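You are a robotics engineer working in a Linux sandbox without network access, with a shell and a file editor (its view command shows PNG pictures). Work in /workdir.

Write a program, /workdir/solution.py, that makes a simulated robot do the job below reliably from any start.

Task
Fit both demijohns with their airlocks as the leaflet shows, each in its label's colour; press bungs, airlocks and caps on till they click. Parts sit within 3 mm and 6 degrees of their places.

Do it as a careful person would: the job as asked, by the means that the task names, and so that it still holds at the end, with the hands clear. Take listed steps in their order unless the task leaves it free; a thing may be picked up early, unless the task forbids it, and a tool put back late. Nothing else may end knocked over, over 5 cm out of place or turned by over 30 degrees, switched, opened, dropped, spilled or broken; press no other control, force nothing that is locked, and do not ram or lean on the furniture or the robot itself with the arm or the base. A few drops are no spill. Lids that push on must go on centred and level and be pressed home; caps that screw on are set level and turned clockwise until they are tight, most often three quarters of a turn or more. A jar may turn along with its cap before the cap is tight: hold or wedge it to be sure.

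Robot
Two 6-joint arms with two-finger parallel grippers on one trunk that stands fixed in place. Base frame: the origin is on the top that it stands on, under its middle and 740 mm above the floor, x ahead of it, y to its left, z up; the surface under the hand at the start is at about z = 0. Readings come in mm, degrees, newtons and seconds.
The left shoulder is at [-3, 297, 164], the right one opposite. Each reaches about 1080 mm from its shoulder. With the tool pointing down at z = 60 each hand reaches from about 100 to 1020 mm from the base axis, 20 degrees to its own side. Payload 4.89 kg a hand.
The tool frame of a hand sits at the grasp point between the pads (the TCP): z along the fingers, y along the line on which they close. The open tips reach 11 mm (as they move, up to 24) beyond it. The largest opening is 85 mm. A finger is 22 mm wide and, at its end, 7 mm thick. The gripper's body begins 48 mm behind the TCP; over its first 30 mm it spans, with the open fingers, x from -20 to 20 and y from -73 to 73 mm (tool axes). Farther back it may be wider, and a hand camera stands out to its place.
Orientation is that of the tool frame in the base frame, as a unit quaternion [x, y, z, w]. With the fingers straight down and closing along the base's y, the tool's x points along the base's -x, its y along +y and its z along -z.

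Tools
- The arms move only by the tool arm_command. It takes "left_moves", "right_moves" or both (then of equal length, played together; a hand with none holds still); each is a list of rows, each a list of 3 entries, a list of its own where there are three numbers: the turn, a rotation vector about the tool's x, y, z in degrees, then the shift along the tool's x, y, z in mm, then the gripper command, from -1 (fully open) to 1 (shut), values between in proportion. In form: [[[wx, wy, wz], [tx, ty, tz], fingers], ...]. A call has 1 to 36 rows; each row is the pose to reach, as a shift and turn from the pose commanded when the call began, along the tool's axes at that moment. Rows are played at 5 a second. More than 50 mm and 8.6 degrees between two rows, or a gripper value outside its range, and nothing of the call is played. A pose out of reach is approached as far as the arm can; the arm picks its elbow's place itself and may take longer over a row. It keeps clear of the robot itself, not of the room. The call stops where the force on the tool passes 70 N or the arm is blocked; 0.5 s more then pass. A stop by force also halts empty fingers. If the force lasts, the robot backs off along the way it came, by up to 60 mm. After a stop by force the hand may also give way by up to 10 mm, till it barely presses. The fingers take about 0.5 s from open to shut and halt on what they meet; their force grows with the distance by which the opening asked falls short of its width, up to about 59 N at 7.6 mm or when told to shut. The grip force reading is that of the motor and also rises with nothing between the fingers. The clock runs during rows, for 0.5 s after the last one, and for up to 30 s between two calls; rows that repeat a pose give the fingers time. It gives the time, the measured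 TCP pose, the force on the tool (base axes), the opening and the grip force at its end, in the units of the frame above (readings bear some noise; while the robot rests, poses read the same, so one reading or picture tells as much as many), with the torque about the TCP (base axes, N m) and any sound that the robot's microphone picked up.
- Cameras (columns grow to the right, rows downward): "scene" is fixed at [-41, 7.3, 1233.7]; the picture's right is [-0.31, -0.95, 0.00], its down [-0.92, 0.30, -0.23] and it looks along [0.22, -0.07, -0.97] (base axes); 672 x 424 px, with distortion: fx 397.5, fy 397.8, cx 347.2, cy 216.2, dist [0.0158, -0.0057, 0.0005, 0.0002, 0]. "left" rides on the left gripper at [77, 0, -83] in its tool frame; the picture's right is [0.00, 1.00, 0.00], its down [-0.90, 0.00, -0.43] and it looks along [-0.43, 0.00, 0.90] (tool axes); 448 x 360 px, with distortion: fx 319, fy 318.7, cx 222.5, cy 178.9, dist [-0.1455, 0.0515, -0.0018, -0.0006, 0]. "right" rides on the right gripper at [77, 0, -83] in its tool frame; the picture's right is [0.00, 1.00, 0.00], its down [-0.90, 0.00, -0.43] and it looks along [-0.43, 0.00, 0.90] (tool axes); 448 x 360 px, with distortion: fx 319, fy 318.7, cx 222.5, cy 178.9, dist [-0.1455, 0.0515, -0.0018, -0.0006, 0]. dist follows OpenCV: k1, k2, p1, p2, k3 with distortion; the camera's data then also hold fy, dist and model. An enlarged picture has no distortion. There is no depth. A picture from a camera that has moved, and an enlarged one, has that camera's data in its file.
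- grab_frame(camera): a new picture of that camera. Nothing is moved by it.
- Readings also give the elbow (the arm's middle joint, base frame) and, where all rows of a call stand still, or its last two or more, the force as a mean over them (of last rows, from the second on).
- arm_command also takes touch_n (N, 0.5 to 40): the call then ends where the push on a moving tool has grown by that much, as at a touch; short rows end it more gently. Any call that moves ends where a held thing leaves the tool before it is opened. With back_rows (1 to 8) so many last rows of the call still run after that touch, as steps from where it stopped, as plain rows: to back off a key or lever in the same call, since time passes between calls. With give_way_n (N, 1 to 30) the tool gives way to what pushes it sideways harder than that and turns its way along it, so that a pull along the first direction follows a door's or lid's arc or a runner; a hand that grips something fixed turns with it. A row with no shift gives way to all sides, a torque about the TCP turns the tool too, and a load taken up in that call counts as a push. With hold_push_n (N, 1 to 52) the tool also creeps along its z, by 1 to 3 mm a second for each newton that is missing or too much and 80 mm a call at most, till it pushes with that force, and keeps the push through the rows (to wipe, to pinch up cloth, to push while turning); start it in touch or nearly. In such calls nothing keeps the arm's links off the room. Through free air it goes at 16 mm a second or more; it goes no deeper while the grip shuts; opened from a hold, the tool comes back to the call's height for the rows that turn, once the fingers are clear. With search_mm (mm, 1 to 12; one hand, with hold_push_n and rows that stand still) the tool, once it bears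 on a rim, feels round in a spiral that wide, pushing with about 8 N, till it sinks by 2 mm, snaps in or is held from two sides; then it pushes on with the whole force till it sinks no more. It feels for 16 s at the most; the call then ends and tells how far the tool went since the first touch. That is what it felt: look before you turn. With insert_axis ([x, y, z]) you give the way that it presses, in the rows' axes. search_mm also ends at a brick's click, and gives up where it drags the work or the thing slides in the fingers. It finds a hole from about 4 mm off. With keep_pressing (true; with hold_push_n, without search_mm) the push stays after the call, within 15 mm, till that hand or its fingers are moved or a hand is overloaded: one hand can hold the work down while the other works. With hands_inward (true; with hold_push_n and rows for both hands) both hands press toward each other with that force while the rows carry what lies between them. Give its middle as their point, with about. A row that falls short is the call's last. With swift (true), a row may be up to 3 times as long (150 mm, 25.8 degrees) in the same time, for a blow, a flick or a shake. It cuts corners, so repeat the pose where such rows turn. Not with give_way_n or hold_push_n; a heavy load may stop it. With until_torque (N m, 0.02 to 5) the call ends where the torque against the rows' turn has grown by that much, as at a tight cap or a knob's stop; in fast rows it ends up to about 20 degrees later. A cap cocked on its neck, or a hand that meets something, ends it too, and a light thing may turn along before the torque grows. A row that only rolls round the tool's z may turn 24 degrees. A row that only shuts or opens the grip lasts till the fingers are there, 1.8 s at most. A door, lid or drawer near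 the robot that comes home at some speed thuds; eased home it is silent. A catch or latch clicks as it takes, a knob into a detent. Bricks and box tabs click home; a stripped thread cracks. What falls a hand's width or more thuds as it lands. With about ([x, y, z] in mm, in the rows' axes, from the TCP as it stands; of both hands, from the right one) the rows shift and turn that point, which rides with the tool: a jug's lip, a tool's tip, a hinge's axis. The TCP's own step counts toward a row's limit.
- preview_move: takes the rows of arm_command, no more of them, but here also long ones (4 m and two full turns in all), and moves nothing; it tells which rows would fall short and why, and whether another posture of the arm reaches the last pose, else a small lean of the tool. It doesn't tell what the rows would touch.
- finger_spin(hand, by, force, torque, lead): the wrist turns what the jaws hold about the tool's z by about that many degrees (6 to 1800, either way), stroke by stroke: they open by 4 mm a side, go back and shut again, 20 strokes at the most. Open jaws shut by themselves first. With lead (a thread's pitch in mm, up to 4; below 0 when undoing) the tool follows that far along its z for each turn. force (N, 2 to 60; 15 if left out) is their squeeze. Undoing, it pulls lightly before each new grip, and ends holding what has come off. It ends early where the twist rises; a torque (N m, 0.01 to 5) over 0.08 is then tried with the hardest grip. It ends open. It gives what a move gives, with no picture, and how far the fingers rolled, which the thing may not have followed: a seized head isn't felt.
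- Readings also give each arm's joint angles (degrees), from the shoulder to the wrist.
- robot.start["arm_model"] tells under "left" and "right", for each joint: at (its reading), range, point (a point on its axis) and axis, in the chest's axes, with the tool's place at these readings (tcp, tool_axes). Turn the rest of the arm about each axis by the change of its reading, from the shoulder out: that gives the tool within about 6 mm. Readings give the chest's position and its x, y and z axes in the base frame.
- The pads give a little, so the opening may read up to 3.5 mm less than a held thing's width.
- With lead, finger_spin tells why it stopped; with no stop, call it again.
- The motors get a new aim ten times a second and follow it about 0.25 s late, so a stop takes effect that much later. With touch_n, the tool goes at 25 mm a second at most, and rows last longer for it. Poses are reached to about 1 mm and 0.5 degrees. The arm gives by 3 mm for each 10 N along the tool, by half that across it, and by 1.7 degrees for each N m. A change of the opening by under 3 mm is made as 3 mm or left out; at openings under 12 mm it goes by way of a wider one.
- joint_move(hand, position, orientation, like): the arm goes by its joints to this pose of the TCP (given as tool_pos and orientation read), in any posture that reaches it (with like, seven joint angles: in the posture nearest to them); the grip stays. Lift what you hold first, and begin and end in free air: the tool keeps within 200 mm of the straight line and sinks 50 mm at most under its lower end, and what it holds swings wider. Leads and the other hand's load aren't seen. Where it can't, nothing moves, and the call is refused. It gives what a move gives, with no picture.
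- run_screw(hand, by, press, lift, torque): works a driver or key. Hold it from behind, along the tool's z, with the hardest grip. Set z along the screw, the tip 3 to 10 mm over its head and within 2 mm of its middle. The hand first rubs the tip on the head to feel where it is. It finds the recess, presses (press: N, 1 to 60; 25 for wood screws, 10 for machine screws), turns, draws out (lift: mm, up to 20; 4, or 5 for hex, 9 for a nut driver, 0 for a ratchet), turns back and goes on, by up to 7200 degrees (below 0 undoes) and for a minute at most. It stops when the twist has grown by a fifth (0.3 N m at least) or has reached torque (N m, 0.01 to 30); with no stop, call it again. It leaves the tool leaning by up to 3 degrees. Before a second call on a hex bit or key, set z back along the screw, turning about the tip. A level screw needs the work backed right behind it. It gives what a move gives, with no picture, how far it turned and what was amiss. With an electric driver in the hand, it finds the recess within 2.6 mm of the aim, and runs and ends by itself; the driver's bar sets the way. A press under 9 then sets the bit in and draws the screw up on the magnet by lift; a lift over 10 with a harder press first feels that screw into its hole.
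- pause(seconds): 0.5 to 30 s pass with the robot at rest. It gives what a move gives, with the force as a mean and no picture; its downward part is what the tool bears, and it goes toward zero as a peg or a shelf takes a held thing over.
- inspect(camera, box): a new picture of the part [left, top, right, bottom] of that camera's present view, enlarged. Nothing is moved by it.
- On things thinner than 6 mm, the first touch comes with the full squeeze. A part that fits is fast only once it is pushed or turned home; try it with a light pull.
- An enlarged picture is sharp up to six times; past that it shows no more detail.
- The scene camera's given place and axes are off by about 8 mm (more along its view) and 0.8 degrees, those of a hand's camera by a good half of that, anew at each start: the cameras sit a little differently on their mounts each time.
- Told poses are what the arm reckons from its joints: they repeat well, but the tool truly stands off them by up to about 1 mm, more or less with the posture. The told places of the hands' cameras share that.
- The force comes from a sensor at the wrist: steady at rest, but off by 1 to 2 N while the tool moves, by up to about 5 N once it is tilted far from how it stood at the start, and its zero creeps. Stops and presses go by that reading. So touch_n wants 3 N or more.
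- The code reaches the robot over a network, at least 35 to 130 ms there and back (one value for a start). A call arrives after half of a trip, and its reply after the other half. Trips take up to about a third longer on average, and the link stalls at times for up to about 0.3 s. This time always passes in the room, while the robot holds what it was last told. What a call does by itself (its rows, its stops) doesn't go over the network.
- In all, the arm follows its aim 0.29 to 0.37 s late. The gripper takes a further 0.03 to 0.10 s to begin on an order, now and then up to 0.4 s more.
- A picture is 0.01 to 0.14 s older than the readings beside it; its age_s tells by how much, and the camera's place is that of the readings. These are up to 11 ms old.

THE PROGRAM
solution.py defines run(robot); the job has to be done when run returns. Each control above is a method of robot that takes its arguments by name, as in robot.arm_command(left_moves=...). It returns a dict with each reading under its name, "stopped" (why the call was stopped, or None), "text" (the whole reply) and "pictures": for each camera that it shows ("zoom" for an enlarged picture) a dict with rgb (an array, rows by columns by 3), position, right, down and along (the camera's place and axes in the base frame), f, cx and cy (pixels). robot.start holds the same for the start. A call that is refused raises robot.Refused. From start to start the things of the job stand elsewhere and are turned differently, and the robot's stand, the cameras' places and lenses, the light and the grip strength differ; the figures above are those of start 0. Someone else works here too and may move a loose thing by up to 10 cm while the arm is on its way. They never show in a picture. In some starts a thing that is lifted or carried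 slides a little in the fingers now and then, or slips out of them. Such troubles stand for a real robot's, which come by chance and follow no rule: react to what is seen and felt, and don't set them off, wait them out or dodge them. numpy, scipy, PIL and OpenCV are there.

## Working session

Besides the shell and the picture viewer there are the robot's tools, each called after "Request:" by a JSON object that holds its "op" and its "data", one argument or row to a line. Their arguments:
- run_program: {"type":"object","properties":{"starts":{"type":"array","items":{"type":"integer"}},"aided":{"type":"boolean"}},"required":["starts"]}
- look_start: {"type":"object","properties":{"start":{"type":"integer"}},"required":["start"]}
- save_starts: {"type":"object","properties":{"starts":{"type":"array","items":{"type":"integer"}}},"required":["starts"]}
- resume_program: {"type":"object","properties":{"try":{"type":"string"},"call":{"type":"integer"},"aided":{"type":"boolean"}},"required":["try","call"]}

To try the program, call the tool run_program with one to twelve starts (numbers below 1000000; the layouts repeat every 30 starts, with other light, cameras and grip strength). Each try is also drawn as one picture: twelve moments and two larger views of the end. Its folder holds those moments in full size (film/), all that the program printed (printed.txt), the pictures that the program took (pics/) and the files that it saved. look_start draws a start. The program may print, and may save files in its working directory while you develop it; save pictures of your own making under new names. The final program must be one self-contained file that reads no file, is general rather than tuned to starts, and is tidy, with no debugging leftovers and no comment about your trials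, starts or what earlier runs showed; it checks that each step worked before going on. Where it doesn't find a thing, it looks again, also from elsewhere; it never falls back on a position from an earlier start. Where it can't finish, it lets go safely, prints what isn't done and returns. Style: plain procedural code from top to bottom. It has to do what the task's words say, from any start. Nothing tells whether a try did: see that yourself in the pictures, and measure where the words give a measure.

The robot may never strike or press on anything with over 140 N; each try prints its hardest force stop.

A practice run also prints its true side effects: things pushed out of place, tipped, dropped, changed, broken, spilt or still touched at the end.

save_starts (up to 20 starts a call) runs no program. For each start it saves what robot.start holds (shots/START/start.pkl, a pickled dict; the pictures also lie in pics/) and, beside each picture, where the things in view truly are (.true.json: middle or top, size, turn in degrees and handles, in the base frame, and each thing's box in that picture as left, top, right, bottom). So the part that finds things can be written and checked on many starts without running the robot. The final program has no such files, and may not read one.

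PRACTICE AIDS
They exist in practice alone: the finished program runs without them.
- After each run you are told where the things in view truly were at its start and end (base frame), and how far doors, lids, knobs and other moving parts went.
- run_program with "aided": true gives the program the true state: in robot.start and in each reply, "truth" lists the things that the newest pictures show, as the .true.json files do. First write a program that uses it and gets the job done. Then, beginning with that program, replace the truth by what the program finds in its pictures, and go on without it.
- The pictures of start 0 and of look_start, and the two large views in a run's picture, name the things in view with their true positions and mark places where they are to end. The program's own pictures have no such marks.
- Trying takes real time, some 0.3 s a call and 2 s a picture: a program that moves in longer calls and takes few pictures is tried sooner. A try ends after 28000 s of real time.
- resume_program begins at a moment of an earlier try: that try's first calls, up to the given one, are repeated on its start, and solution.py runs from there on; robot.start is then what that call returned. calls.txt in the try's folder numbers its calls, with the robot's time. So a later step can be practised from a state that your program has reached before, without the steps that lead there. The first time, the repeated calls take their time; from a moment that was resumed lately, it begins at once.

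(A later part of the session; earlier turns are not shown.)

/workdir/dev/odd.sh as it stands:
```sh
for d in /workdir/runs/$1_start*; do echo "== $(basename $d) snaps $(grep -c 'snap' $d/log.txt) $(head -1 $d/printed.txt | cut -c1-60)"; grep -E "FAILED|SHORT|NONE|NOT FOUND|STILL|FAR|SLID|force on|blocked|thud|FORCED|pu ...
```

```bash
cd /workdir && sed -E 's/ +/ /g; s/\[ /[/g; s/ cpu [0-9.]+//; s/; the commanded.*one//' runs/035_start146/log.txt | awk '{t=substr($1,2)+0} t>654 && t<915' | grep -v circles | cut -c1-150; cat dev/show.py
```

```text
[654.3] press_home -0.8236425918660757 #269
[654.3] fit === red cap True #269
[654.3] fit > green cap
[654.3] choose_plan right w42 cost 18.6 direct True grip [-7.5 0. 20. ] pitch 45.0 open 62 lean 45 park -35.0 #269
[662.7] still_there True [161.9 -356.1 6. ] tilt 0 hd 0 m 0.93/1515 err [-0.1 0.9 0. ] Ttilt 0 #271
[668.1] still_there True [162. -356.2 6. ] tilt 0 hd 0 m 0.80/1629 err [-0. 0.8 0. ] Ttilt 0 #273
[669.9] set_fingers GRIP 35 w 41.7 gf 31.3 #274
[669.9] has_slid ok gain 0.01 [-7.9 -0. 20.1] pitch 45.1 w 41.7 tilt 0 err [-0. -0.2 -0. ] Ttilt 0 #275
[672.7] has_slid ok gain 0.02 [-7.9 -0. 20.1] pitch 45.1 w 41.7 tilt 0 err [0.3 -0. -0.5] Ttilt 0 #277
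[677.0] has_slid SLID gain 0.18 [-12.1 -0. 19.8] pitch 95.3 w 41.2 tilt 50 err [1.4 -1.2 -3.4] Ttilt 1 #279
[680.1] has_slid ok gain 0.05 [-12.1 -0. 19.8] pitch 95.3 w 41.2 tilt 0 err [-0.6 0.1 -3.7] Ttilt 51 #281
[686.4] lower above 13.6 w 41.2 F [-0.6, -5.9, 0.0] #284
[699.6] SEARCH [-3.9 2.3 -1.5] it sank and bears again, or is held fro
[701.5] has_slid ok gain 0.06 [-12.1 -0. 19.8] pitch 95.3 w 41.2 tilt 1 err [-1.4 0.8 -3.7] Ttilt 49 #287
[701.5] has_slid ok gain 0.05 [-12.1 -0. 19.8] pitch 95.3 w 41.2 tilt 1 err [-1.4 0.8 -3.7] Ttilt 49 #288
[708.0] lower above 12.4 w 41.2 F [-1.4, -5.6, 0.8] #291
[712.4] SEARCH [0. 0.3 -0.3] it sank and bears again, or is held fro
[714.3] has_slid ok gain 0.12 [-12.1 -0. 19.8] pitch 95.3 w 41.2 tilt 0 err [-0.8 0.1 -3.6] Ttilt 47 #294
[714.3] has_slid ok gain 0.12 [-12.1 -0. 19.8] pitch 95.3 w 41.2 tilt 0 err [-0.8 0.1 -3.6] Ttilt 47 #295
[720.7] lower above 12.5 w 40.9 F [-1.6, -6.5, 1.1] #298
[738.0] SEARCH [-6.5 3.9 -2.8] 
[740.0] set_on_seat STILL HELD #300
[740.0] put_down > 
[740.0] has_slid SLID gain 0.20 [-7.2 0. 22.1] pitch 72.6 w 41.2 tilt 23 err [-2.3 1.5 0.5] Ttilt 36 #301
[747.9] has_slid ok gain -0.01 [-7.2 0. 22.1] pitch 72.6 w 41.2 tilt 90 err [-0.7 0.9 -3.3] Ttilt 77 #303
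[749.5] !! call 304 stopped in row 2 (right hand): the held thing left the tool ['heard: thud']
[749.5] follow SHORT [8. -4.7 56.6] [-0.7, -1.7, 0.6] #304
[756.0] lower above -8.2 w 34.7 F [-0.9, -1.5, 0.2] #306
[760.3] put_down done #308
[774.5] recognise green cap [387.2 -334.2 6. ] tilt 0 hd 0 m [87. 87.] err [-0.8 0.8 0. ] Ttilt 180 #316
[774.5] find_mouth [387.2 -334.2 6. ] tilt 180 hd 0 err [-0.8 0.8 0. ] Ttilt 180 votes [-0.6, -0.56] #316
[774.5] choose_plan right w42 cost 20.6 direct False grip [-7.5 0. 20. ] pitch -120.0 open 62 lean 60 park -35.0 #316
[798.7] still_there False [387.2 -334.2 6. ] tilt 180 hd 0 m 0.20/1597 err [-0.8 0.8 0. ] Ttilt 180 #318
[798.7] pick_up NONE #318
[810.9] recognise green cap [388.2 -335.3 6. ] tilt 0 hd 0 m [92. 91.] err [0.2 -0.3 0. ] Ttilt 180 #326
[810.9] find_mouth [388.2 -335.3 6. ] tilt 180 hd 0 err [0.2 -0.3 0. ] Ttilt 180 votes [-0.31, -0.67] #326
[810.9] choose_plan right w42 cost 20.3 direct False grip [-7.5 0. 20. ] pitch -120.0 open 62 lean 60 park -35.0 #326
[833.8] still_there False [388.2 -335.3 6. ] tilt 180 hd 0 m 0.11/1598 err [0.2 -0.3 0. ] Ttilt 180 #328
[833.8] pick_up NONE #328
[847.8] recognise green cap [387.9 -334.3 6. ] tilt 0 hd 0 m [88. 90.] err [-0.1 0.7 0. ] Ttilt 180 #336
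[847.8] find_mouth [387.9 -334.3 6. ] tilt 180 hd 0 err [-0.1 0.7 0. ] Ttilt 180 votes [-0.62, -0.45] #336
[847.8] choose_plan right w42 cost 20.3 direct False grip [-7.5 0. 20. ] pitch -120.0 open 62 lean 60 park -35.0 #336
[870.8] still_there True [387.7 -334.5 6. ] tilt 180 hd 0 m 0.82/1599 err [-0.3 0.5 0. ] Ttilt 180 #338
[876.0] still_there True [386.3 -335.4 6. ] tilt 180 hd 0 m 0.48/1611 err [-1.7 -0.4 0. ] Ttilt 180 #340
[877.8] set_fingers GRIP 35 w 41.2 gf 31.1 #341
[877.8] has_slid ok gain 0.19 [-6.8 -0. 21.9] pitch -120.1 w 41.2 tilt 180 err [-0.7 0. -0. ] Ttilt 180 #342
[880.6] put_down > 
[880.6] has_slid ok gain 0.00 [-6.8 -0. 21.9] pitch -120.1 w 41.2 tilt 180 err [-0.5 0.2 -0. ] Ttilt 180 #344
[886.5] has_slid ok gain 0.09 [-6.8 -0. 21.9] pitch -120.1 w 40.9 tilt 90 err [-0.8 -0.5 -1.7] Ttilt 90 #346
[894.8] lower above -1.6 w 40.9 F [-1.4, -1.8, -1.0] #349
[899.0] put_down done #351
[912.0] recognise green cap [480.3 -319.4 21. ] tilt 90 hd -148 m [81. 81.] err [0.3 -0.4 0. ] Ttilt 90 #359
exec(open('/workdir/dev/lib.py').read())
ims=[];plain=False
for a in sys.argv[2:]:
    if a=='plain': plain=True
    elif 'start' in a: d=load(a);name=a.split('start')[1]
    else:
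        n=int(a);p=d['by'].get(n) or d['by'][min(d['by'],key=lambda k:abs(k-n))]
        if plain: p=dict(p);p.pop('fit',None)
        ims.append(overlay(p,text=f"{name}#{p['n']}"))
save('a',ims,int(sys.argv[1]))
```

```bash
cd /workdir && python dev/show.py 4 035_start146 275 277 279 281 318 328 338 340
```

```text
(no output)
```

View /workdir/pics/a.png

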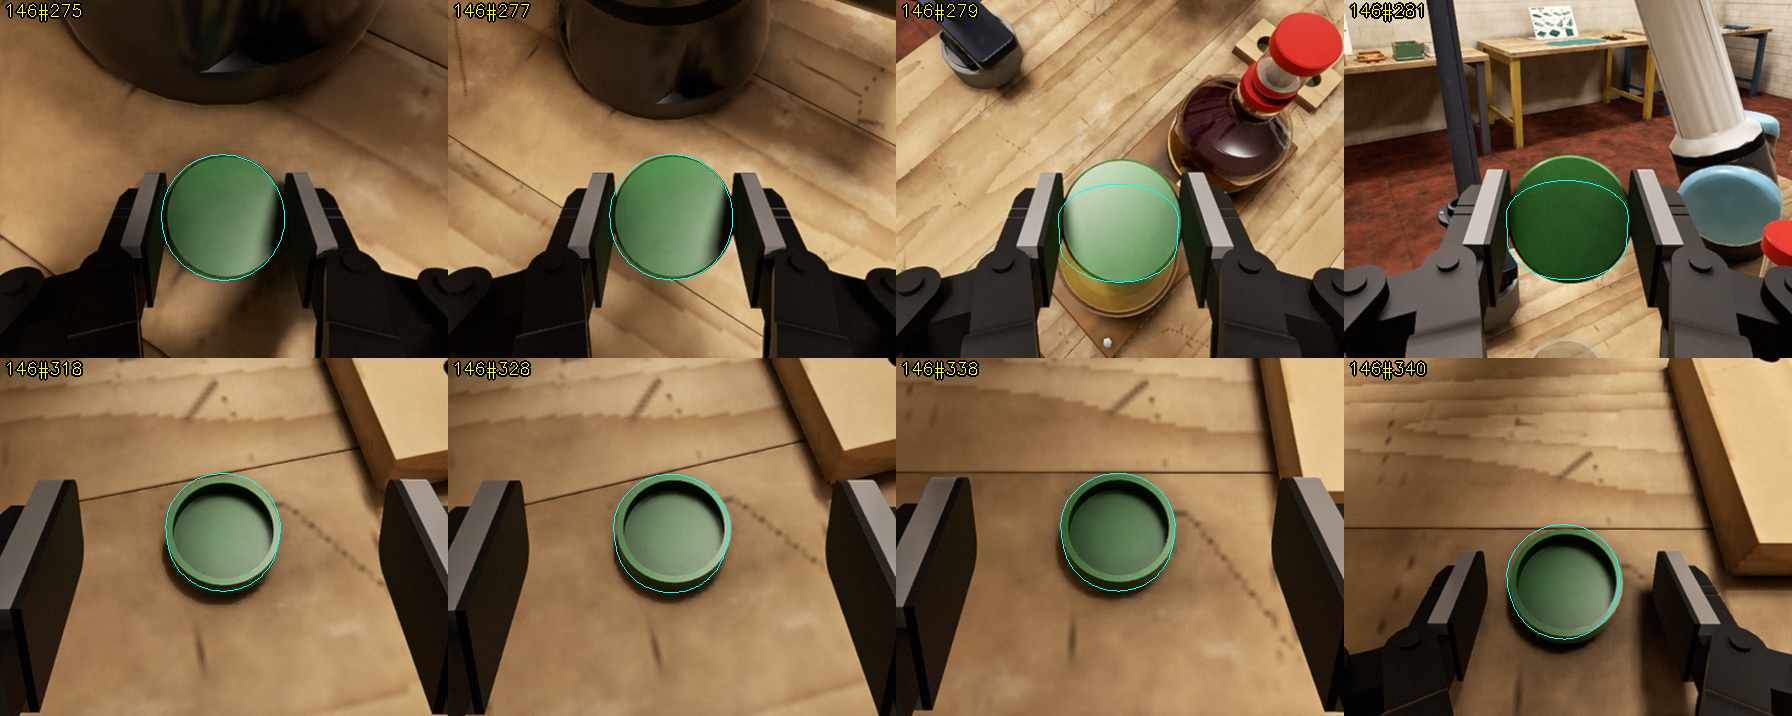

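```bash
cd /workdir && sed -n 40,200p src/p5_parts.py
```

```text
    """1 for the pixels where a part may show, 0 for the others."""
    if "unhidden" not in picture:
        picture["unhidden"] = (~finger_mask(picture)).astype(np.float32)
    return picture["unhidden"]


def outline_points(kind, pose):
    rings = [entry for _, piece in SHAPES[kind] for entry in piece]
    return apply(pose, np.vstack([RIM * radius + z * UP for z, radius in rings]))


def draw_part(picture, kind, pose):
    """The part as this camera would see it: its coloured and its clear pixels."""
    coloured, clear = np.zeros((2,) + picture["rgb"].shape[:2], np.uint8)
    eye = (picture["pose"][:3, 3] - pose[:3, 3]) @ pose[:3, 2]
    for look, rings in sorted(SHAPES[kind], key=lambda piece: -max(piece[1][0][0] - eye, eye - piece[1][-1][0])):
        pixels = project(picture, apply(pose, [RIM * radius + z * UP for z, radius in rings]))
        if look == "clear":
            piece = np.zeros_like(clear)
            fill_hull(piece, pixels, 255)
            coloured &= ~(piece & 192)
            fill_hull(clear, pixels, int(215 - 105 * abs(pose[2, 2])))
        else:
            fill_hull(coloured, pixels, 255 * (look == "solid"))
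            fill_hull(clear, pixels, 255 * (look == "white"))
    return coloured, clear


def shrink(image, by):
    return cv2.resize(image, None, fx=1 / by, fy=1 / by, interpolation=cv2.INTER_AREA).astype(np.float32)


def layers(picture, kind, colour):
    """What a drawn part is compared with: (which drawn layer, its tint in the picture, its weight)."""
    seen = tints(picture)
    if kind == "cup":
        return [(1, seen["white"], 1.0)]
    return [(0, seen[colour], 1.0)] + [(1, seen["white"], 0.4)] * (kind == "airlock")


def match(pictures, kind, colour, pose):
    """The area in mm2 that the part explains in each picture, less the area that it contradicts; and its own area."""
    gains, areas = [], []
    for picture in pictures:
        drawn = draw_part(picture, kind, pose)
        scale = (np.linalg.norm(pose[:3, 3] - picture["pose"][:3, 3]) / picture["focal"][0]) ** 2
        shown = [(drawn[k] / np.float32(255), tint, weight * scale * unhidden(picture))
                 for k, tint, weight in layers(picture, kind, colour)]
        gains.append(sum((value * (2 * tint - value) * weight).sum() for value, tint, weight in shown))
        areas.append(sum((value * value * weight).sum() for value, _, weight in shown))
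    return np.array(gains), np.array(areas)


def explained(pictures, kind, colour, pose):
    """The same as a share of the part's own area."""
    gains, areas = match(pictures, kind, colour, pose)
    return gains.sum() / max(areas.sum(), 100)


def best_shift(pictures, kind, colour, pose, shifts, penalty):
    """Of the given shifts of a pose, the one that fits the pictures best: (score, shifted pose)."""
    total = -penalty
    for picture in pictures:
        drawn = draw_part(picture, kind, pose)
        anchor = project(picture, pose[:3, 3])
        scale = (5 * np.linalg.norm(pose[:3, 3] - picture["pose"][:3, 3]) / picture["focal"][0]) ** 2
        at = (project(picture, pose[:3, 3] + shifts) - anchor) / 5
        for k, tint, weight in layers(picture, kind, colour):
            stamp = shrink(drawn[k], 5) / 255
            left, top, width, height = cv2.boundingRect((stamp > 0).astype(np.uint8))
            if width:
                evidence = np.pad(shrink(2 * tint * unhidden(picture) - 1, 5), 30, constant_values=-1)
                stamp = stamp[top:top + height, left:left + width]
                fit = cv2.matchTemplate(evidence, stamp, cv2.TM_CCORR) + (stamp * (1 - stamp)).sum()
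                total = total + weight * scale * np.nan_to_num(sample(fit, at + [left + 30, top + 30]), nan=-999)
    best = np.argmax(total)
    return total[best], shifted(pose, shifts[best])


def refine(pictures, kind, colour, pose, slides, pivots, stiffness=0.02):
    """The pose, slid along and pivoted about the given directions till its outline fits the pictures."""
    slides, pivots = np.reshape(slides, (-1, 3)), np.reshape(pivots, (-1, 3))
    x = np.zeros(len(slides) + len(pivots))

    def moved(x):
        return make_pose(turn(2.5 * x[len(slides):] @ pivots) @ pose[:3, :3], pose[:3, 3] + x[:len(slides)] @ slides)

    for coarse, step in ((10, 1.0), (4, 0.4)):
        targets = [[(k, shrink(tint, coarse), coarse / 4 * np.sqrt(weight) * shrink(unhidden(picture), coarse))
                    for k, tint, weight in layers(picture, kind, colour)] for picture in pictures]

        def misfit(x):
            drawn = [draw_part(picture, kind, moved(x)) for picture in pictures]
            return np.concatenate([((shrink(own[k], coarse) / 255 - tint) * weight).ravel()
                                   for own, target in zip(drawn, targets) for k, tint, weight in target]
                                  + [np.sqrt(stiffness) * x])

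        errors = misfit(x)
        for _ in range(12):
            slopes = np.array([misfit(x + d) - misfit(x - d) for d in step * np.eye(len(x))]) / (2 * step)
            change = np.clip(-np.linalg.solve(slopes @ slopes.T, slopes @ errors), -4, 4)
            trials = [(x + share * change, misfit(x + share * change)) for share in (0.5, 1, 2.5)]
            new_x, new_errors = min(trials, key=lambda trial: trial[1] @ trial[1])
            if new_errors @ new_errors > errors @ errors - 0.02:
                break
            x, errors = new_x, new_errors
    return moved(x)


def edge_field(picture):
    """For each pixel the edge that runs through it, as a vector at twice its angle, up to 1 long if it is plain."""
    if "edges" not in picture:
        smooth = cv2.GaussianBlur(picture["rgb"].astype(np.float32), (0, 0), 1.0)
        across, down = cv2.Sobel(smooth, -1, 1, 0), cv2.Sobel(smooth, -1, 0, 1)
        field = np.dstack([(across ** 2 - down ** 2).sum(2), 2 * (across * down).sum(2)])
        faint = (0.15 * smooth.mean(2) + 8) ** 2
        picture["edges"] = field / (cv2.dilate(np.linalg.norm(field, axis=2), np.ones((5, 5))) + faint)[..., None]
    return picture["edges"]


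def edge_directions(picture, points, steps):
    """The directions, as in edge_field, of edges that lead from points by steps; and their lengths in pixels."""
    x, y = (project(picture, points + steps / 2) - project(picture, points - steps / 2)).T
    return unit(np.c_[y * y - x * x, -2 * x * y]), np.hypot(x, y)


def contour(picture, kind, pose):
    """The part's edges that the picture should show: points on them, and their directions times their lengths."""
    points, steps = [], []
    for _, rings in SHAPES[kind]:
        corners = apply(pose, np.vstack([RIM * radius + z * UP for z, radius in rings]))
        hull = corners[cv2.convexHull(project(picture, corners).astype(np.float32), returnPoints=False)[:, 0]]
        for a, b in zip(hull, np.roll(hull, -1, 0)):
            count = int(np.linalg.norm(b - a) / 2.5) + 1
            points += [a + (k + 0.5) / count * (b - a) for k in range(count)]
            steps += [(b - a) / count] * count
    points, steps = np.array(points), np.array(steps)
    pixels = project(picture, points)
    aside = 2 * unit(project(picture, points + steps) - pixels)[:, ::-1] * [1, -1]
    drawn = np.dstack(draw_part(picture, kind, pose))
    shown = np.abs(sample(drawn, pixels + aside) - sample(drawn, pixels - aside)).max(1) > 30
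    shown &= sample(unhidden(picture), pixels) > 0.99
    directions, lengths = edge_directions(picture, points, steps)
    return points[shown], (directions * lengths[:, None])[shown]


def fit_edges(pictures, kind, pose, slides, pivots):
    """Slides and pivots a pose, by about the given vectors at most, onto the pictures' edges: (share on edges, pose)."""
    slides, pivots = np.reshape(slides, (-1, 3)), np.reshape(pivots, (-1, 3))
    rng, count, x, score = np.random.default_rng(0), len(slides) + len(pivots), 0.0, 0.0
    for spread, tries in ((0.6, 4000), (0.25, 1500), (0.1, 600), (0.04, 600), (0.015, 300)):
        changes = np.vstack([np.zeros(count), rng.normal(0, spread, (tries, count))])
        total, length = np.zeros(tries + 1), 100.0
        for picture in pictures:
            points, edges = contour(picture, kind, pose)
            if len(points):
                moves = [np.tile(slide, (len(points), 1)) for slide in slides]
                moves += [np.cross(np.radians(pivot), points - pose[:3, 3]) for pivot in pivots]
                pixels = project(picture, points)
                slopes = 10 * (project(picture, points + np.array(moves) / 10) - pixels)
                found = np.nan_to_num(sample(edge_field(picture), pixels + np.tensordot(changes, slopes, 1)))
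```

```bash
cd /workdir; ls; ls src dev; wc -l src/*; cat dev/mk.sh; cat dev/lib.py; cat dev/odd.sh
```

```text
dev
kin0.py
mont.py
pics
runs
shots
solution.py
src
src_v1
start0
dev:
base.py
brief.sh
c1.py
c2.py
e1.py
e2.py
ed.py
edit1.py
edit2.py
edit3.py
edit4.py
edit5.py
edit6.py
ex1.py
ex10.py
ex11.py
ex12.py
ex2.py
ex3.py
ex4.py
ex5.py
ex5b.py
ex6.py
ex7.py
ex7h.py
ex8.py
ex9.py
g1.py
g2.py
g3.py
g4.py
g5.py
g6.py
g7.py
geo.py
kin.py
lib.py
mk.sh
odd.sh
r1.py
r2.py
r3.py
r4.py
r5.py
r6.py
recs.pkl
s1.py
s2.py
show.py
story.sh
stress.py
t1.py
t10.py
t11.py
t12.py
t2.py
t3.py
t4.py
t5.py
t6.py
t7.py
t8.py
t9.py
tail.py
v1.py
v2.py
v3.py
v4.py
v5.py
v6.py
v7.py
w1.py
w2.py

src:
p1_arm.py
p2_room.py
p3_move.py
p4_camera.py
p5_parts.py
p6_bench.py
p7_search.py
p8_grasp.py
p9_job.py
  145 src/p1_arm.py
  141 src/p2_room.py
  121 src/p3_move.py
  136 src/p4_camera.py
  227 src/p5_parts.py
  154 src/p6_bench.py
  293 src/p7_search.py
  215 src/p8_grasp.py
  344 src/p9_job.py
 1776 total
cd /workdir; cat src/p[0-9]*.py > solution.py; for f in "$@"; do cat dev/$f >> solution.py; done; python -c "import ast;ast.parse(open('/workdir/solution.py').read())"; wc -l solution.py
import glob,pickle,json,sys,time
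for f in sorted(glob.glob('/workdir/src/p[0-9]*.py')): exec(compile(open(f).read(),f,'exec'))
np.set_printoptions(precision=2,suppress=True,linewidth=170)
a=np.radians(25.46)
CAM=make_pose(np.c_[[0,1,0],[-np.cos(a),0,-np.sin(a)],[-np.sin(a),0,np.cos(a)]],[77.9,0,-82.7])
def save(name,ims,cols):
    H=max(i.shape[0] for i in ims);W=max(i.shape[1] for i in ims);M=np.zeros(((len(ims)+cols-1)//cols*H,cols*W,3),np.uint8)
    for k,i in enumerate(ims):
        i=np.nan_to_num(i)
        if i.ndim==2:i=np.dstack([i]*3)
        M[k//cols*H:k//cols*H+i.shape[0],k%cols*W:k%cols*W+i.shape[1]]=np.clip(i,0,255)
    cv2.imwrite('/workdir/pics/'+name+'.png',M[:,:,::-1])
def dumps(pat='01[12]_start*'):
    for f in sorted(glob.glob('/workdir/runs/'+pat+'/dump.pkl')):
        yield f.split('/')[-2],pickle.load(open(f,'rb'))
def overlay(p,kind=None,pose=None,text=None):
    im=p['rgb'].copy()
    if kind is None and 'fit' in p: kind,_,pose=p['fit']
    if kind is not None:
        for m,c in zip(draw_part(p,kind,pose),((0,255,255),(255,0,255))):
            cv2.drawContours(im,cv2.findContours((m>60).astype(np.uint8),cv2.RETR_LIST,cv2.CHAIN_APPROX_NONE)[0],-1,c,1)
    for c,i,o in p.get('circles',[]):
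        for r in (i,o): cv2.polylines(im,[np.round(project(p,c+r*ring(60))*16).astype(np.int32)],True,(0,255,255),1,cv2.LINE_AA,4)
    cv2.putText(im,text or str(p.get('n','')),(4,16),0,0.55,(0,0,0),3);cv2.putText(im,text or str(p.get('n','')),(4,16),0,0.55,(255,255,0),1)
    return im
def load(run):
    d=pickle.load(open(glob.glob(f'/workdir/runs/{run}/dump.pkl')[0],'rb'));d['by']={p['n']:p for p in d['pics']};return d
def fake(job,left=PARKED,right=PARKED):
    job.setdefault('wall',750.)
    job['reading']={}
    for h,q in zip(HANDS,(left,right)):
        T=skeleton(h,q)[0][0]
        job['reading'].update({h+'_joint angles':np.insert(q,2,0),h+'_tool_pos':T[:3,3],h+'_orientation':Rotation.from_matrix(T[:3,:3]).as_quat(),h+'_grip_width':85})
    return job
for d in /workdir/runs/$1_start*; do echo "== $(basename $d) snaps $(grep -c 'snap' $d/log.txt) $(head -1 $d/printed.txt | cut -c1-60)"; grep -E "FAILED|SHORT|NONE|NOT FOUND|STILL|FAR|SLID|force on|blocked|thud|FORCED|put_down done|press_home None|centre_cup None|note_loose|still_there False" $d/log.txt | sed 1d | grep -v "pick_up NONE" | sed -E 's/ +/ /g; s/\[ /[/g; s/ cpu [0-9.]+//; s/; the commanded.*\[/ [/; s/stopped in row//; s/the held thing left the tool/LEFT/' | cut -c1-${2:-110} | head -${3:-10}; done
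```

```bash
cd /workdir; cat src/p9_job.py
```

```text
# ---------------------------------------------------------------- handling the parts
# A hold is a plan that has been carried out as far as the grasp: its grip is kept up to date from then on.

PRESS_OPENING = {"bung": 14, "airlock": 28, "cap": 20}
SEATED_WITHIN = {"bung": 8, "airlock": 6, "cup": 3, "cap": 5.5}


def holding(job, hold):
    return hold["rule"]["squeeze"] + 1.2 < job["reading"][hold["hand"] + "_grip_width"] < hold["rule"]["width"] + 2.5


def squared(grip):
    """A grip as the shutting fingers leave it: the part midway between them, its axis across or along theirs."""
    if abs(grip[1, 2]) > 0.7:
        return make_pose(turn([90, 0, 0]), grip[:3, 3] * [1, 0, 1])
    return make_pose(turn([0, np.degrees(np.arctan2(grip[0, 2], grip[2, 2])), 0]), grip[:3, 3] * [1, 0, 1])


def still_there(job, hand, part):
    """Looks at a part from where the hand is and brings its pose up to date; False if it has moved."""
    kind, colour, place = part["kind"], part["colour"], part["pose"][:3, 3]
    picture = zoom_on(job, hand, place, 130)
    if (place[2] > 100 or blocked_share(picture["pose"][:3, 3], place, standing_solids(job), []) > 0.35
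            or match([picture], kind, colour, part["pose"])[1][0] < 100):
        return True
    if kind == "cup":
        share, pose = fit_edges([picture], kind, part["pose"], 3 * np.eye(3)[:2], 4 * UP)
    else:
        pose = refine([picture], kind, colour, part["pose"], np.eye(3)[:2], UP, 0.3)
        share = explained([picture], kind, colour, pose)
    distance, angle = apart(pose, part["pose"])
    if share < 0.25 or distance > 5 or angle > 7:
        return False
    part["pose"] = pose
    return True


def seen_in_hand(picture, part, grip):
    """Where near a grip the part shows between the fingers, and how much better it fits there than at that grip."""
    kind, colour, tool = part["kind"], part["colour"], picture["tool"]
    slides, pivot, expected = tool[:3, [0, 2]].T, tool[:3, 1], tool @ grip
    steps = level_grid([-15, -15], [16, 16], 1.5, 0).reshape(-1, 3)
    guesses = [best_shift([picture], kind, colour, make_pose(turn(angle * pivot) @ expected[:3, :3], expected[:3, 3]),
                          steps[:, :2] @ slides, 4 * np.linalg.norm(steps, axis=1) + 1.5 * abs(angle))
               for angle in range(-36, 37, 9)]
    pose = refine([picture], kind, colour, max(guesses, key=lambda guess: guess[0])[1], slides, pivot, 0.3)
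    gain = explained([picture], kind, colour, pose) - explained([picture], kind, colour, expected)
    return np.linalg.inv(tool) @ pose, gain


def has_slid(job, hold):
    """Compares the held part with how it looked when it was grasped; True, with the grip put right, if it has slid.

    The white cup shows too faintly for that: a slide of it is felt at its seat."""
    if hold["rule"]["kind"] == "cup":
        return False
    picture = zoom_on(job, hold["hand"], (tool_pose(job, hold["hand"]) @ hold["grip"])[:3, 3], 120)
    looks, gain = seen_in_hand(picture, hold["part"], hold.get("looks", hold["grip"]))
    slid = "looks" in hold and gain > 0.13
    if slid:
        hold["grip"] = squared(looks @ np.linalg.inv(hold["looks"]) @ hold["grip"])
    if slid or "looks" not in hold:
        hold["looks"] = looks
    return slid


def move_to(job, hand, tool, opening, other_joints=PARKED):
    """Takes the empty hand to a pose by a clear way, with its fingers at this opening."""
    job["opening"][hand] = opening
    if not reach(job, hand, joints_for(hand, tool)[0], other_joints):
        return False
    if abs(job["reading"][hand + "_grip_width"] - opening) > 2:
        set_fingers(job, hand, opening)
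    return True


def follow(job, hand, path, **options):
    """Moves the hand straight from pose to pose; True if it got to the last one."""
    corners = [tool_pose(job, hand)] + list(path)
    poses = [pose for a, b in zip(corners, corners[1:]) for pose in straight(a, b, 15)]
    return play(job, hand, poses + poses[-1:], **options) and apart(tool_pose(job, hand), path[-1])[0] < 3


def back_off(job, hand, tool):
    """Draws the hand back from a pose on the bench, along the way that it came."""
    for _ in range(3):
        path = [pose for pose in bench_path(tool)[:0:-1] if pose[2, 3] > tool_pose(job, hand)[2, 3] + 3]
        if follow(job, hand, path + bench_path(tool)[:1]) or not lost_hold(job):
            return


def pick_up(job, part, plan):
    """Takes a part as planned and lifts it; the hold, or None."""
    hand, hold = plan["hand"], None
    on_part = np.linalg.inv(part["pose"]) @ plan["tool"]
    job["parts"].append(part)
    if not move_to(job, hand, bench_path(plan["tool"])[0], plan["opening"], plan["other_joints"]):
        job["failed"].append(plan)
        return None
    forget(job, part)
    if not still_there(job, hand, part):
        return None
    tool = part["pose"] @ on_part
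    arrived = follow(job, hand, bench_path(tool)[1:], touch_n=6)
    there = still_there(job, hand, part)
    if there and arrived:
        set_fingers(job, hand, plan["rule"]["squeeze"])
        if holding(job, plan):
            hold = dict(plan, part=part, grip=squared(np.linalg.inv(tool_pose(job, hand)) @ part["pose"]))
            has_slid(job, hold)
        else:
            set_fingers(job, hand, plan["opening"])
    if there and hold is None:
        job["failed"].append(plan)
    back_off(job, hand, tool)
    return hold if hold is not None and holding(job, hold) else None


def carry(job, hold, goal_options, path_to):
    """Takes a held part to the start of the path to one of its goals; the tool pose of that goal, or None."""
    hand = hold["hand"]
    has_slid(job, hold)
    for _ in range(4):
        options = goal_options(hold)
        if not options:
            break
        starts = joints_for(hand, [path_to(tool)[0] for _, tool in options])
        order = np.argsort([cost for cost, _ in options] + joint_cost(starts, joints_now(job, hand)) / 25)
        for k in order[:4]:
            arrived = travel(job, hand, starts[k], load_of(hold))
            if arrived or not holding(job, hold):
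                break
        if not (arrived and holding(job, hold)):
            break
        if not has_slid(job, hold):
            return options[k][1]
    return None


def lower(job, hand, tool, gently, beyond):
    """Lowers the hand till it touches, at most a little beyond a pose; how far above that pose it halted."""
    if glide(job, hand, shifted(tool, gently * UP), touch_n=8):
        glide(job, hand, shifted(tool, -beyond * UP), step=3, touch_n=4)
    return tool_pose(job, hand)[2, 3] - tool[2, 3]


def rise(job, hand, height):
    goal = shifted(tool_pose(job, hand), height * UP)
    for _ in range(3):
        if glide(job, hand, goal, step=15) or not lost_hold(job):
            return


def put_down(job, hold):
    """Lays a held part down at an open place on the bench, and lets go."""
    hand = hold["hand"]
    for _ in range(3):
        tool = carry(job, hold, lambda hold: spare_options(job, hold) or upright_options(job, hold), bench_path)
        if tool is not None or not holding(job, hold):
            break
        rise(job, hand, 40)
    if not holding(job, hold):
        return
    if tool is None:
        tool = shifted(tool_pose(job, hand), -(tool_pose(job, hand) @ hold["grip"])[2, 3] * UP)
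    else:
        follow(job, hand, bench_path(tool)[1:-2], touch_n=8)
    lower(job, hand, tool, 20, 8)
    tool = tool_pose(job, hand)
    set_fingers(job, hand, hold["rule"]["width"] + 12)
    back_off(job, hand, tool)


def set_on_seat(job, hold, seat):
    """Sets a held part onto its seat and lets go; it stays in the hand if it won't go on."""
    hand, kind = hold["hand"], hold["rule"]["kind"]
    for _ in range(1 if kind == "cup" else 3):
        tool = carry(job, hold, lambda hold: seat_options(job, hold, seat), seat_path)
        if tool is None:
            return
        glide(job, hand, seat_path(tool)[0])
        above = lower(job, hand, tool, 36, 4)
        if above > SEATED_WITHIN[kind] and kind != "cup" and holding(job, hold):
            play(job, hand, [tool_pose(job, hand)] * 3, hold_push_n=9, search_mm=5, insert_axis=(-tool[2, :3]).tolist())
            above = tool_pose(job, hand)[2, 3] - tool[2, 3]
        if above < SEATED_WITHIN[kind] or not holding(job, hold):
            set_fingers(job, hand, hold["rule"]["width"] + 12)
        rise(job, hand, 75 - above)
        if not holding(job, hold):
            return


def come_over(job, hand, place, opening, headings):
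    """Brings the fingertips, pointing down, over a place; the tool pose at which they would reach it, or None."""
    tools = [make_pose(turn([0, 0, heading]) @ FINGERS_DOWN, place + tip_reach(opening) * UP) for heading in headings]
    costs = path_costs(job, hand, [seat_path(shifted(tool, 10 * UP)) for tool in tools], opening, None, PARKED, 4)
    costs += joint_cost(joints_for(hand, tools), joints_now(job, hand)) / 25
    for k in np.argsort(costs)[:3]:
        if np.isfinite(costs[k]) and move_to(job, hand, shifted(tools[k], 60 * UP), opening):
            return tools[k]
    return None


def press_home(job, hand, kind, seat):
    """Presses a part down with the fingertips, harder by degrees, till it clicks.

    Gives how far it then stands above its seat, or None if it isn't there."""
    above = None
    for _ in range(2):
        tool = come_over(job, hand, apply(seat, HULLS[kind][-1][2] * UP), PRESS_OPENING[kind], range(0, 360, 15))
        if tool is None:
            break
        above = lower(job, hand, tool, 16, 4)
        for force in (10, 18, 26, 34, 42, 50):
            if (job["clicked"] and above < 2.5) or not -3 < above < 20:
                break
            play(job, hand, [tool_pose(job, hand)] * 6, hold_push_n=force)
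            above = tool_pose(job, hand)[2, 3] - tool[2, 3]
        rise(job, hand, 50)
        if above < -3:
            return None
        if job["clicked"] and above < 2.5:
            break
    return above


def cup_offset(job, hand, neck):
    """How far the cup's top stands off the airlock's middle, from straight above; None if it doesn't show."""
    rim = neck + AIRLOCK_RIM * UP
    picture = look_down(job, rim, [hand])
    if picture is None:
        return None
    rim, _ = circles_centre(picture, rim, 15, 19)
    top, plainness = circles_centre(picture, rim - 9 * UP, 9.3, 11.2)
    return (top - rim) * [1, 1, 0] if plainness > 0.1 else None


def centre_cup(job, hand, neck):
    """Feels with the shut fingertips that the cup is down in the airlock, and slides it to the middle.

    Gives 0 if it is inside, how far it stands above its seat if it is stuck, or None if it isn't there."""
    for attempt in range(7):
        offset = cup_offset(job, hand, neck)
        stroke = np.zeros(3) if offset is None else -unit(offset) * min(np.linalg.norm(offset), 4)
        sliding = np.linalg.norm(stroke) > 1.5
        if attempt and not sliding:
            break
        heading = np.degrees(np.arctan2(stroke[1], stroke[0]))
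        headings = heading + np.array([0, 180, 20, -20, 160, 200]) if sliding else range(0, 360, 15)
        tool = come_over(job, hand, neck + (SEATS["cup"] + 18) * UP - stroke / 2, 0, headings)
        if tool is None:
            break
        glide(job, hand, shifted(tool, 5 * UP), touch_n=5)
        above = tool_pose(job, hand)[2, 3] - tool[2, 3]
        if sliding and above < 8:
            glide(job, hand, shifted(tool, -3 * UP), step=1.2, touch_n=3)
            start = tool_pose(job, hand)
            goal = shifted(start, stroke)
            play(job, hand, [start] * 2 + straight(start, goal, 1) + [goal] * 2, hold_push_n=5)
        rise(job, hand, 50)
        if above > 13:
            return above
    return None if offset is None else 0.0


# ---------------------------------------------------------------- the job

def finish(job, hand, part, colour):
    """Brings a part that was left at its seat home; True if it is home.

    One that stands proud of its seat is listed as loose again, to be taken off."""
    kind, neck = part["kind"], job["measured"][colour, hand]
    job["fitted"][colour].append(kind)
    above = centre_cup(job, hand, neck) if kind == "cup" else press_home(job, hand, kind, seat_pose(neck, kind))
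    if above is not None and above < 2.5:
        return True
    job["fitted"][colour].pop()
    if above is not None:
        job["parts"].append(dict(part, pose=shifted(seat_pose(neck, kind), above * UP)))
    return False


def fit(job, kind, colour):
    """Fits one part to the demijohn of this colour; False if that couldn't be done."""
    last_seen = None
    for _ in range(12):
        seat = seat_pose(job["necks"][colour], kind)
        part = min(search(job, kind, colour, last_seen), key=lambda part: apart(part["pose"], seat)[0], default=None)
        if part is None:
            return False
        forget(job, part)
        last_seen = part["pose"][:3, 3]
        plan = choose_plan(job, part, seat)
        if plan is None:
            job["barren"].append({"place": last_seen, "colour": part["colour"] or "white"})
            continue
        hand = plan["hand"]
        neck = measure_neck(job, colour, hand)
        if neck is None:
            return False
        hold = pick_up(job, part, plan)
        if hold is not None:
            job["clicked"] = False
            if plan["direct"]:
                set_on_seat(job, hold, seat_pose(neck, kind))
            if holding(job, hold):
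                put_down(job, hold)
            last_seen = (tool_pose(job, hand) @ hold["grip"])[:3, 3]
        if np.linalg.norm((last_seen - neck)[:2]) < 50 and finish(job, hand, part, colour):
            return True
    return False


def park(job):
    for hand in HANDS + HANDS[:1]:
        job["opening"][hand] = 85
        travel(job, hand, PARKED)


def new_job(robot):
    """All that the program knows and keeps track of."""
    job = {"robot": robot, "reading": robot.start, "clicked": False, "rng": np.random.default_rng(0),
           "opening": dict.fromkeys(HANDS, 85), "fix": dict.fromkeys(HANDS, np.eye(4)), "wood": dict.fromkeys(HANDS),
           "wall": NEAREST_BACK_WALL, "tall": [UNSEEN], "low": [], "parts": [], "spots": [], "barren": [], "necks": {}, "measured": {},
           "failed": [], "trail": {hand: [PARKED] for hand in HANDS}, "fitted": {colour: [] for colour in COLOURS}}
    job["lens"] = {hand: as_picture(job, hand, robot.start["pictures"][hand]) for hand in HANDS}
    job["mount"] = {hand: np.linalg.inv(tool_pose(job, hand)) @ job["lens"][hand]["told"] for hand in HANDS}
    return job


def run(robot):
    job = new_job(robot)
    park(job)
    if learn_bench(job) and read_labels(job):
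        examine_spots(job, [named(kind, colour) for kind in STEPS for colour in COLOURS], 14)
        for step, colour in itertools.product(range(len(STEPS)), COLOURS):
            if len(job["fitted"][colour]) == step:
                fit(job, STEPS[step], colour)
    park(job)
    undone = [f"{kind} on the {colour} demijohn" for kind in STEPS for colour in COLOURS
              if kind not in job["fitted"][colour]]
    print("Not done: " + ", ".join(undone) if undone else "Both demijohns are fitted.")
```

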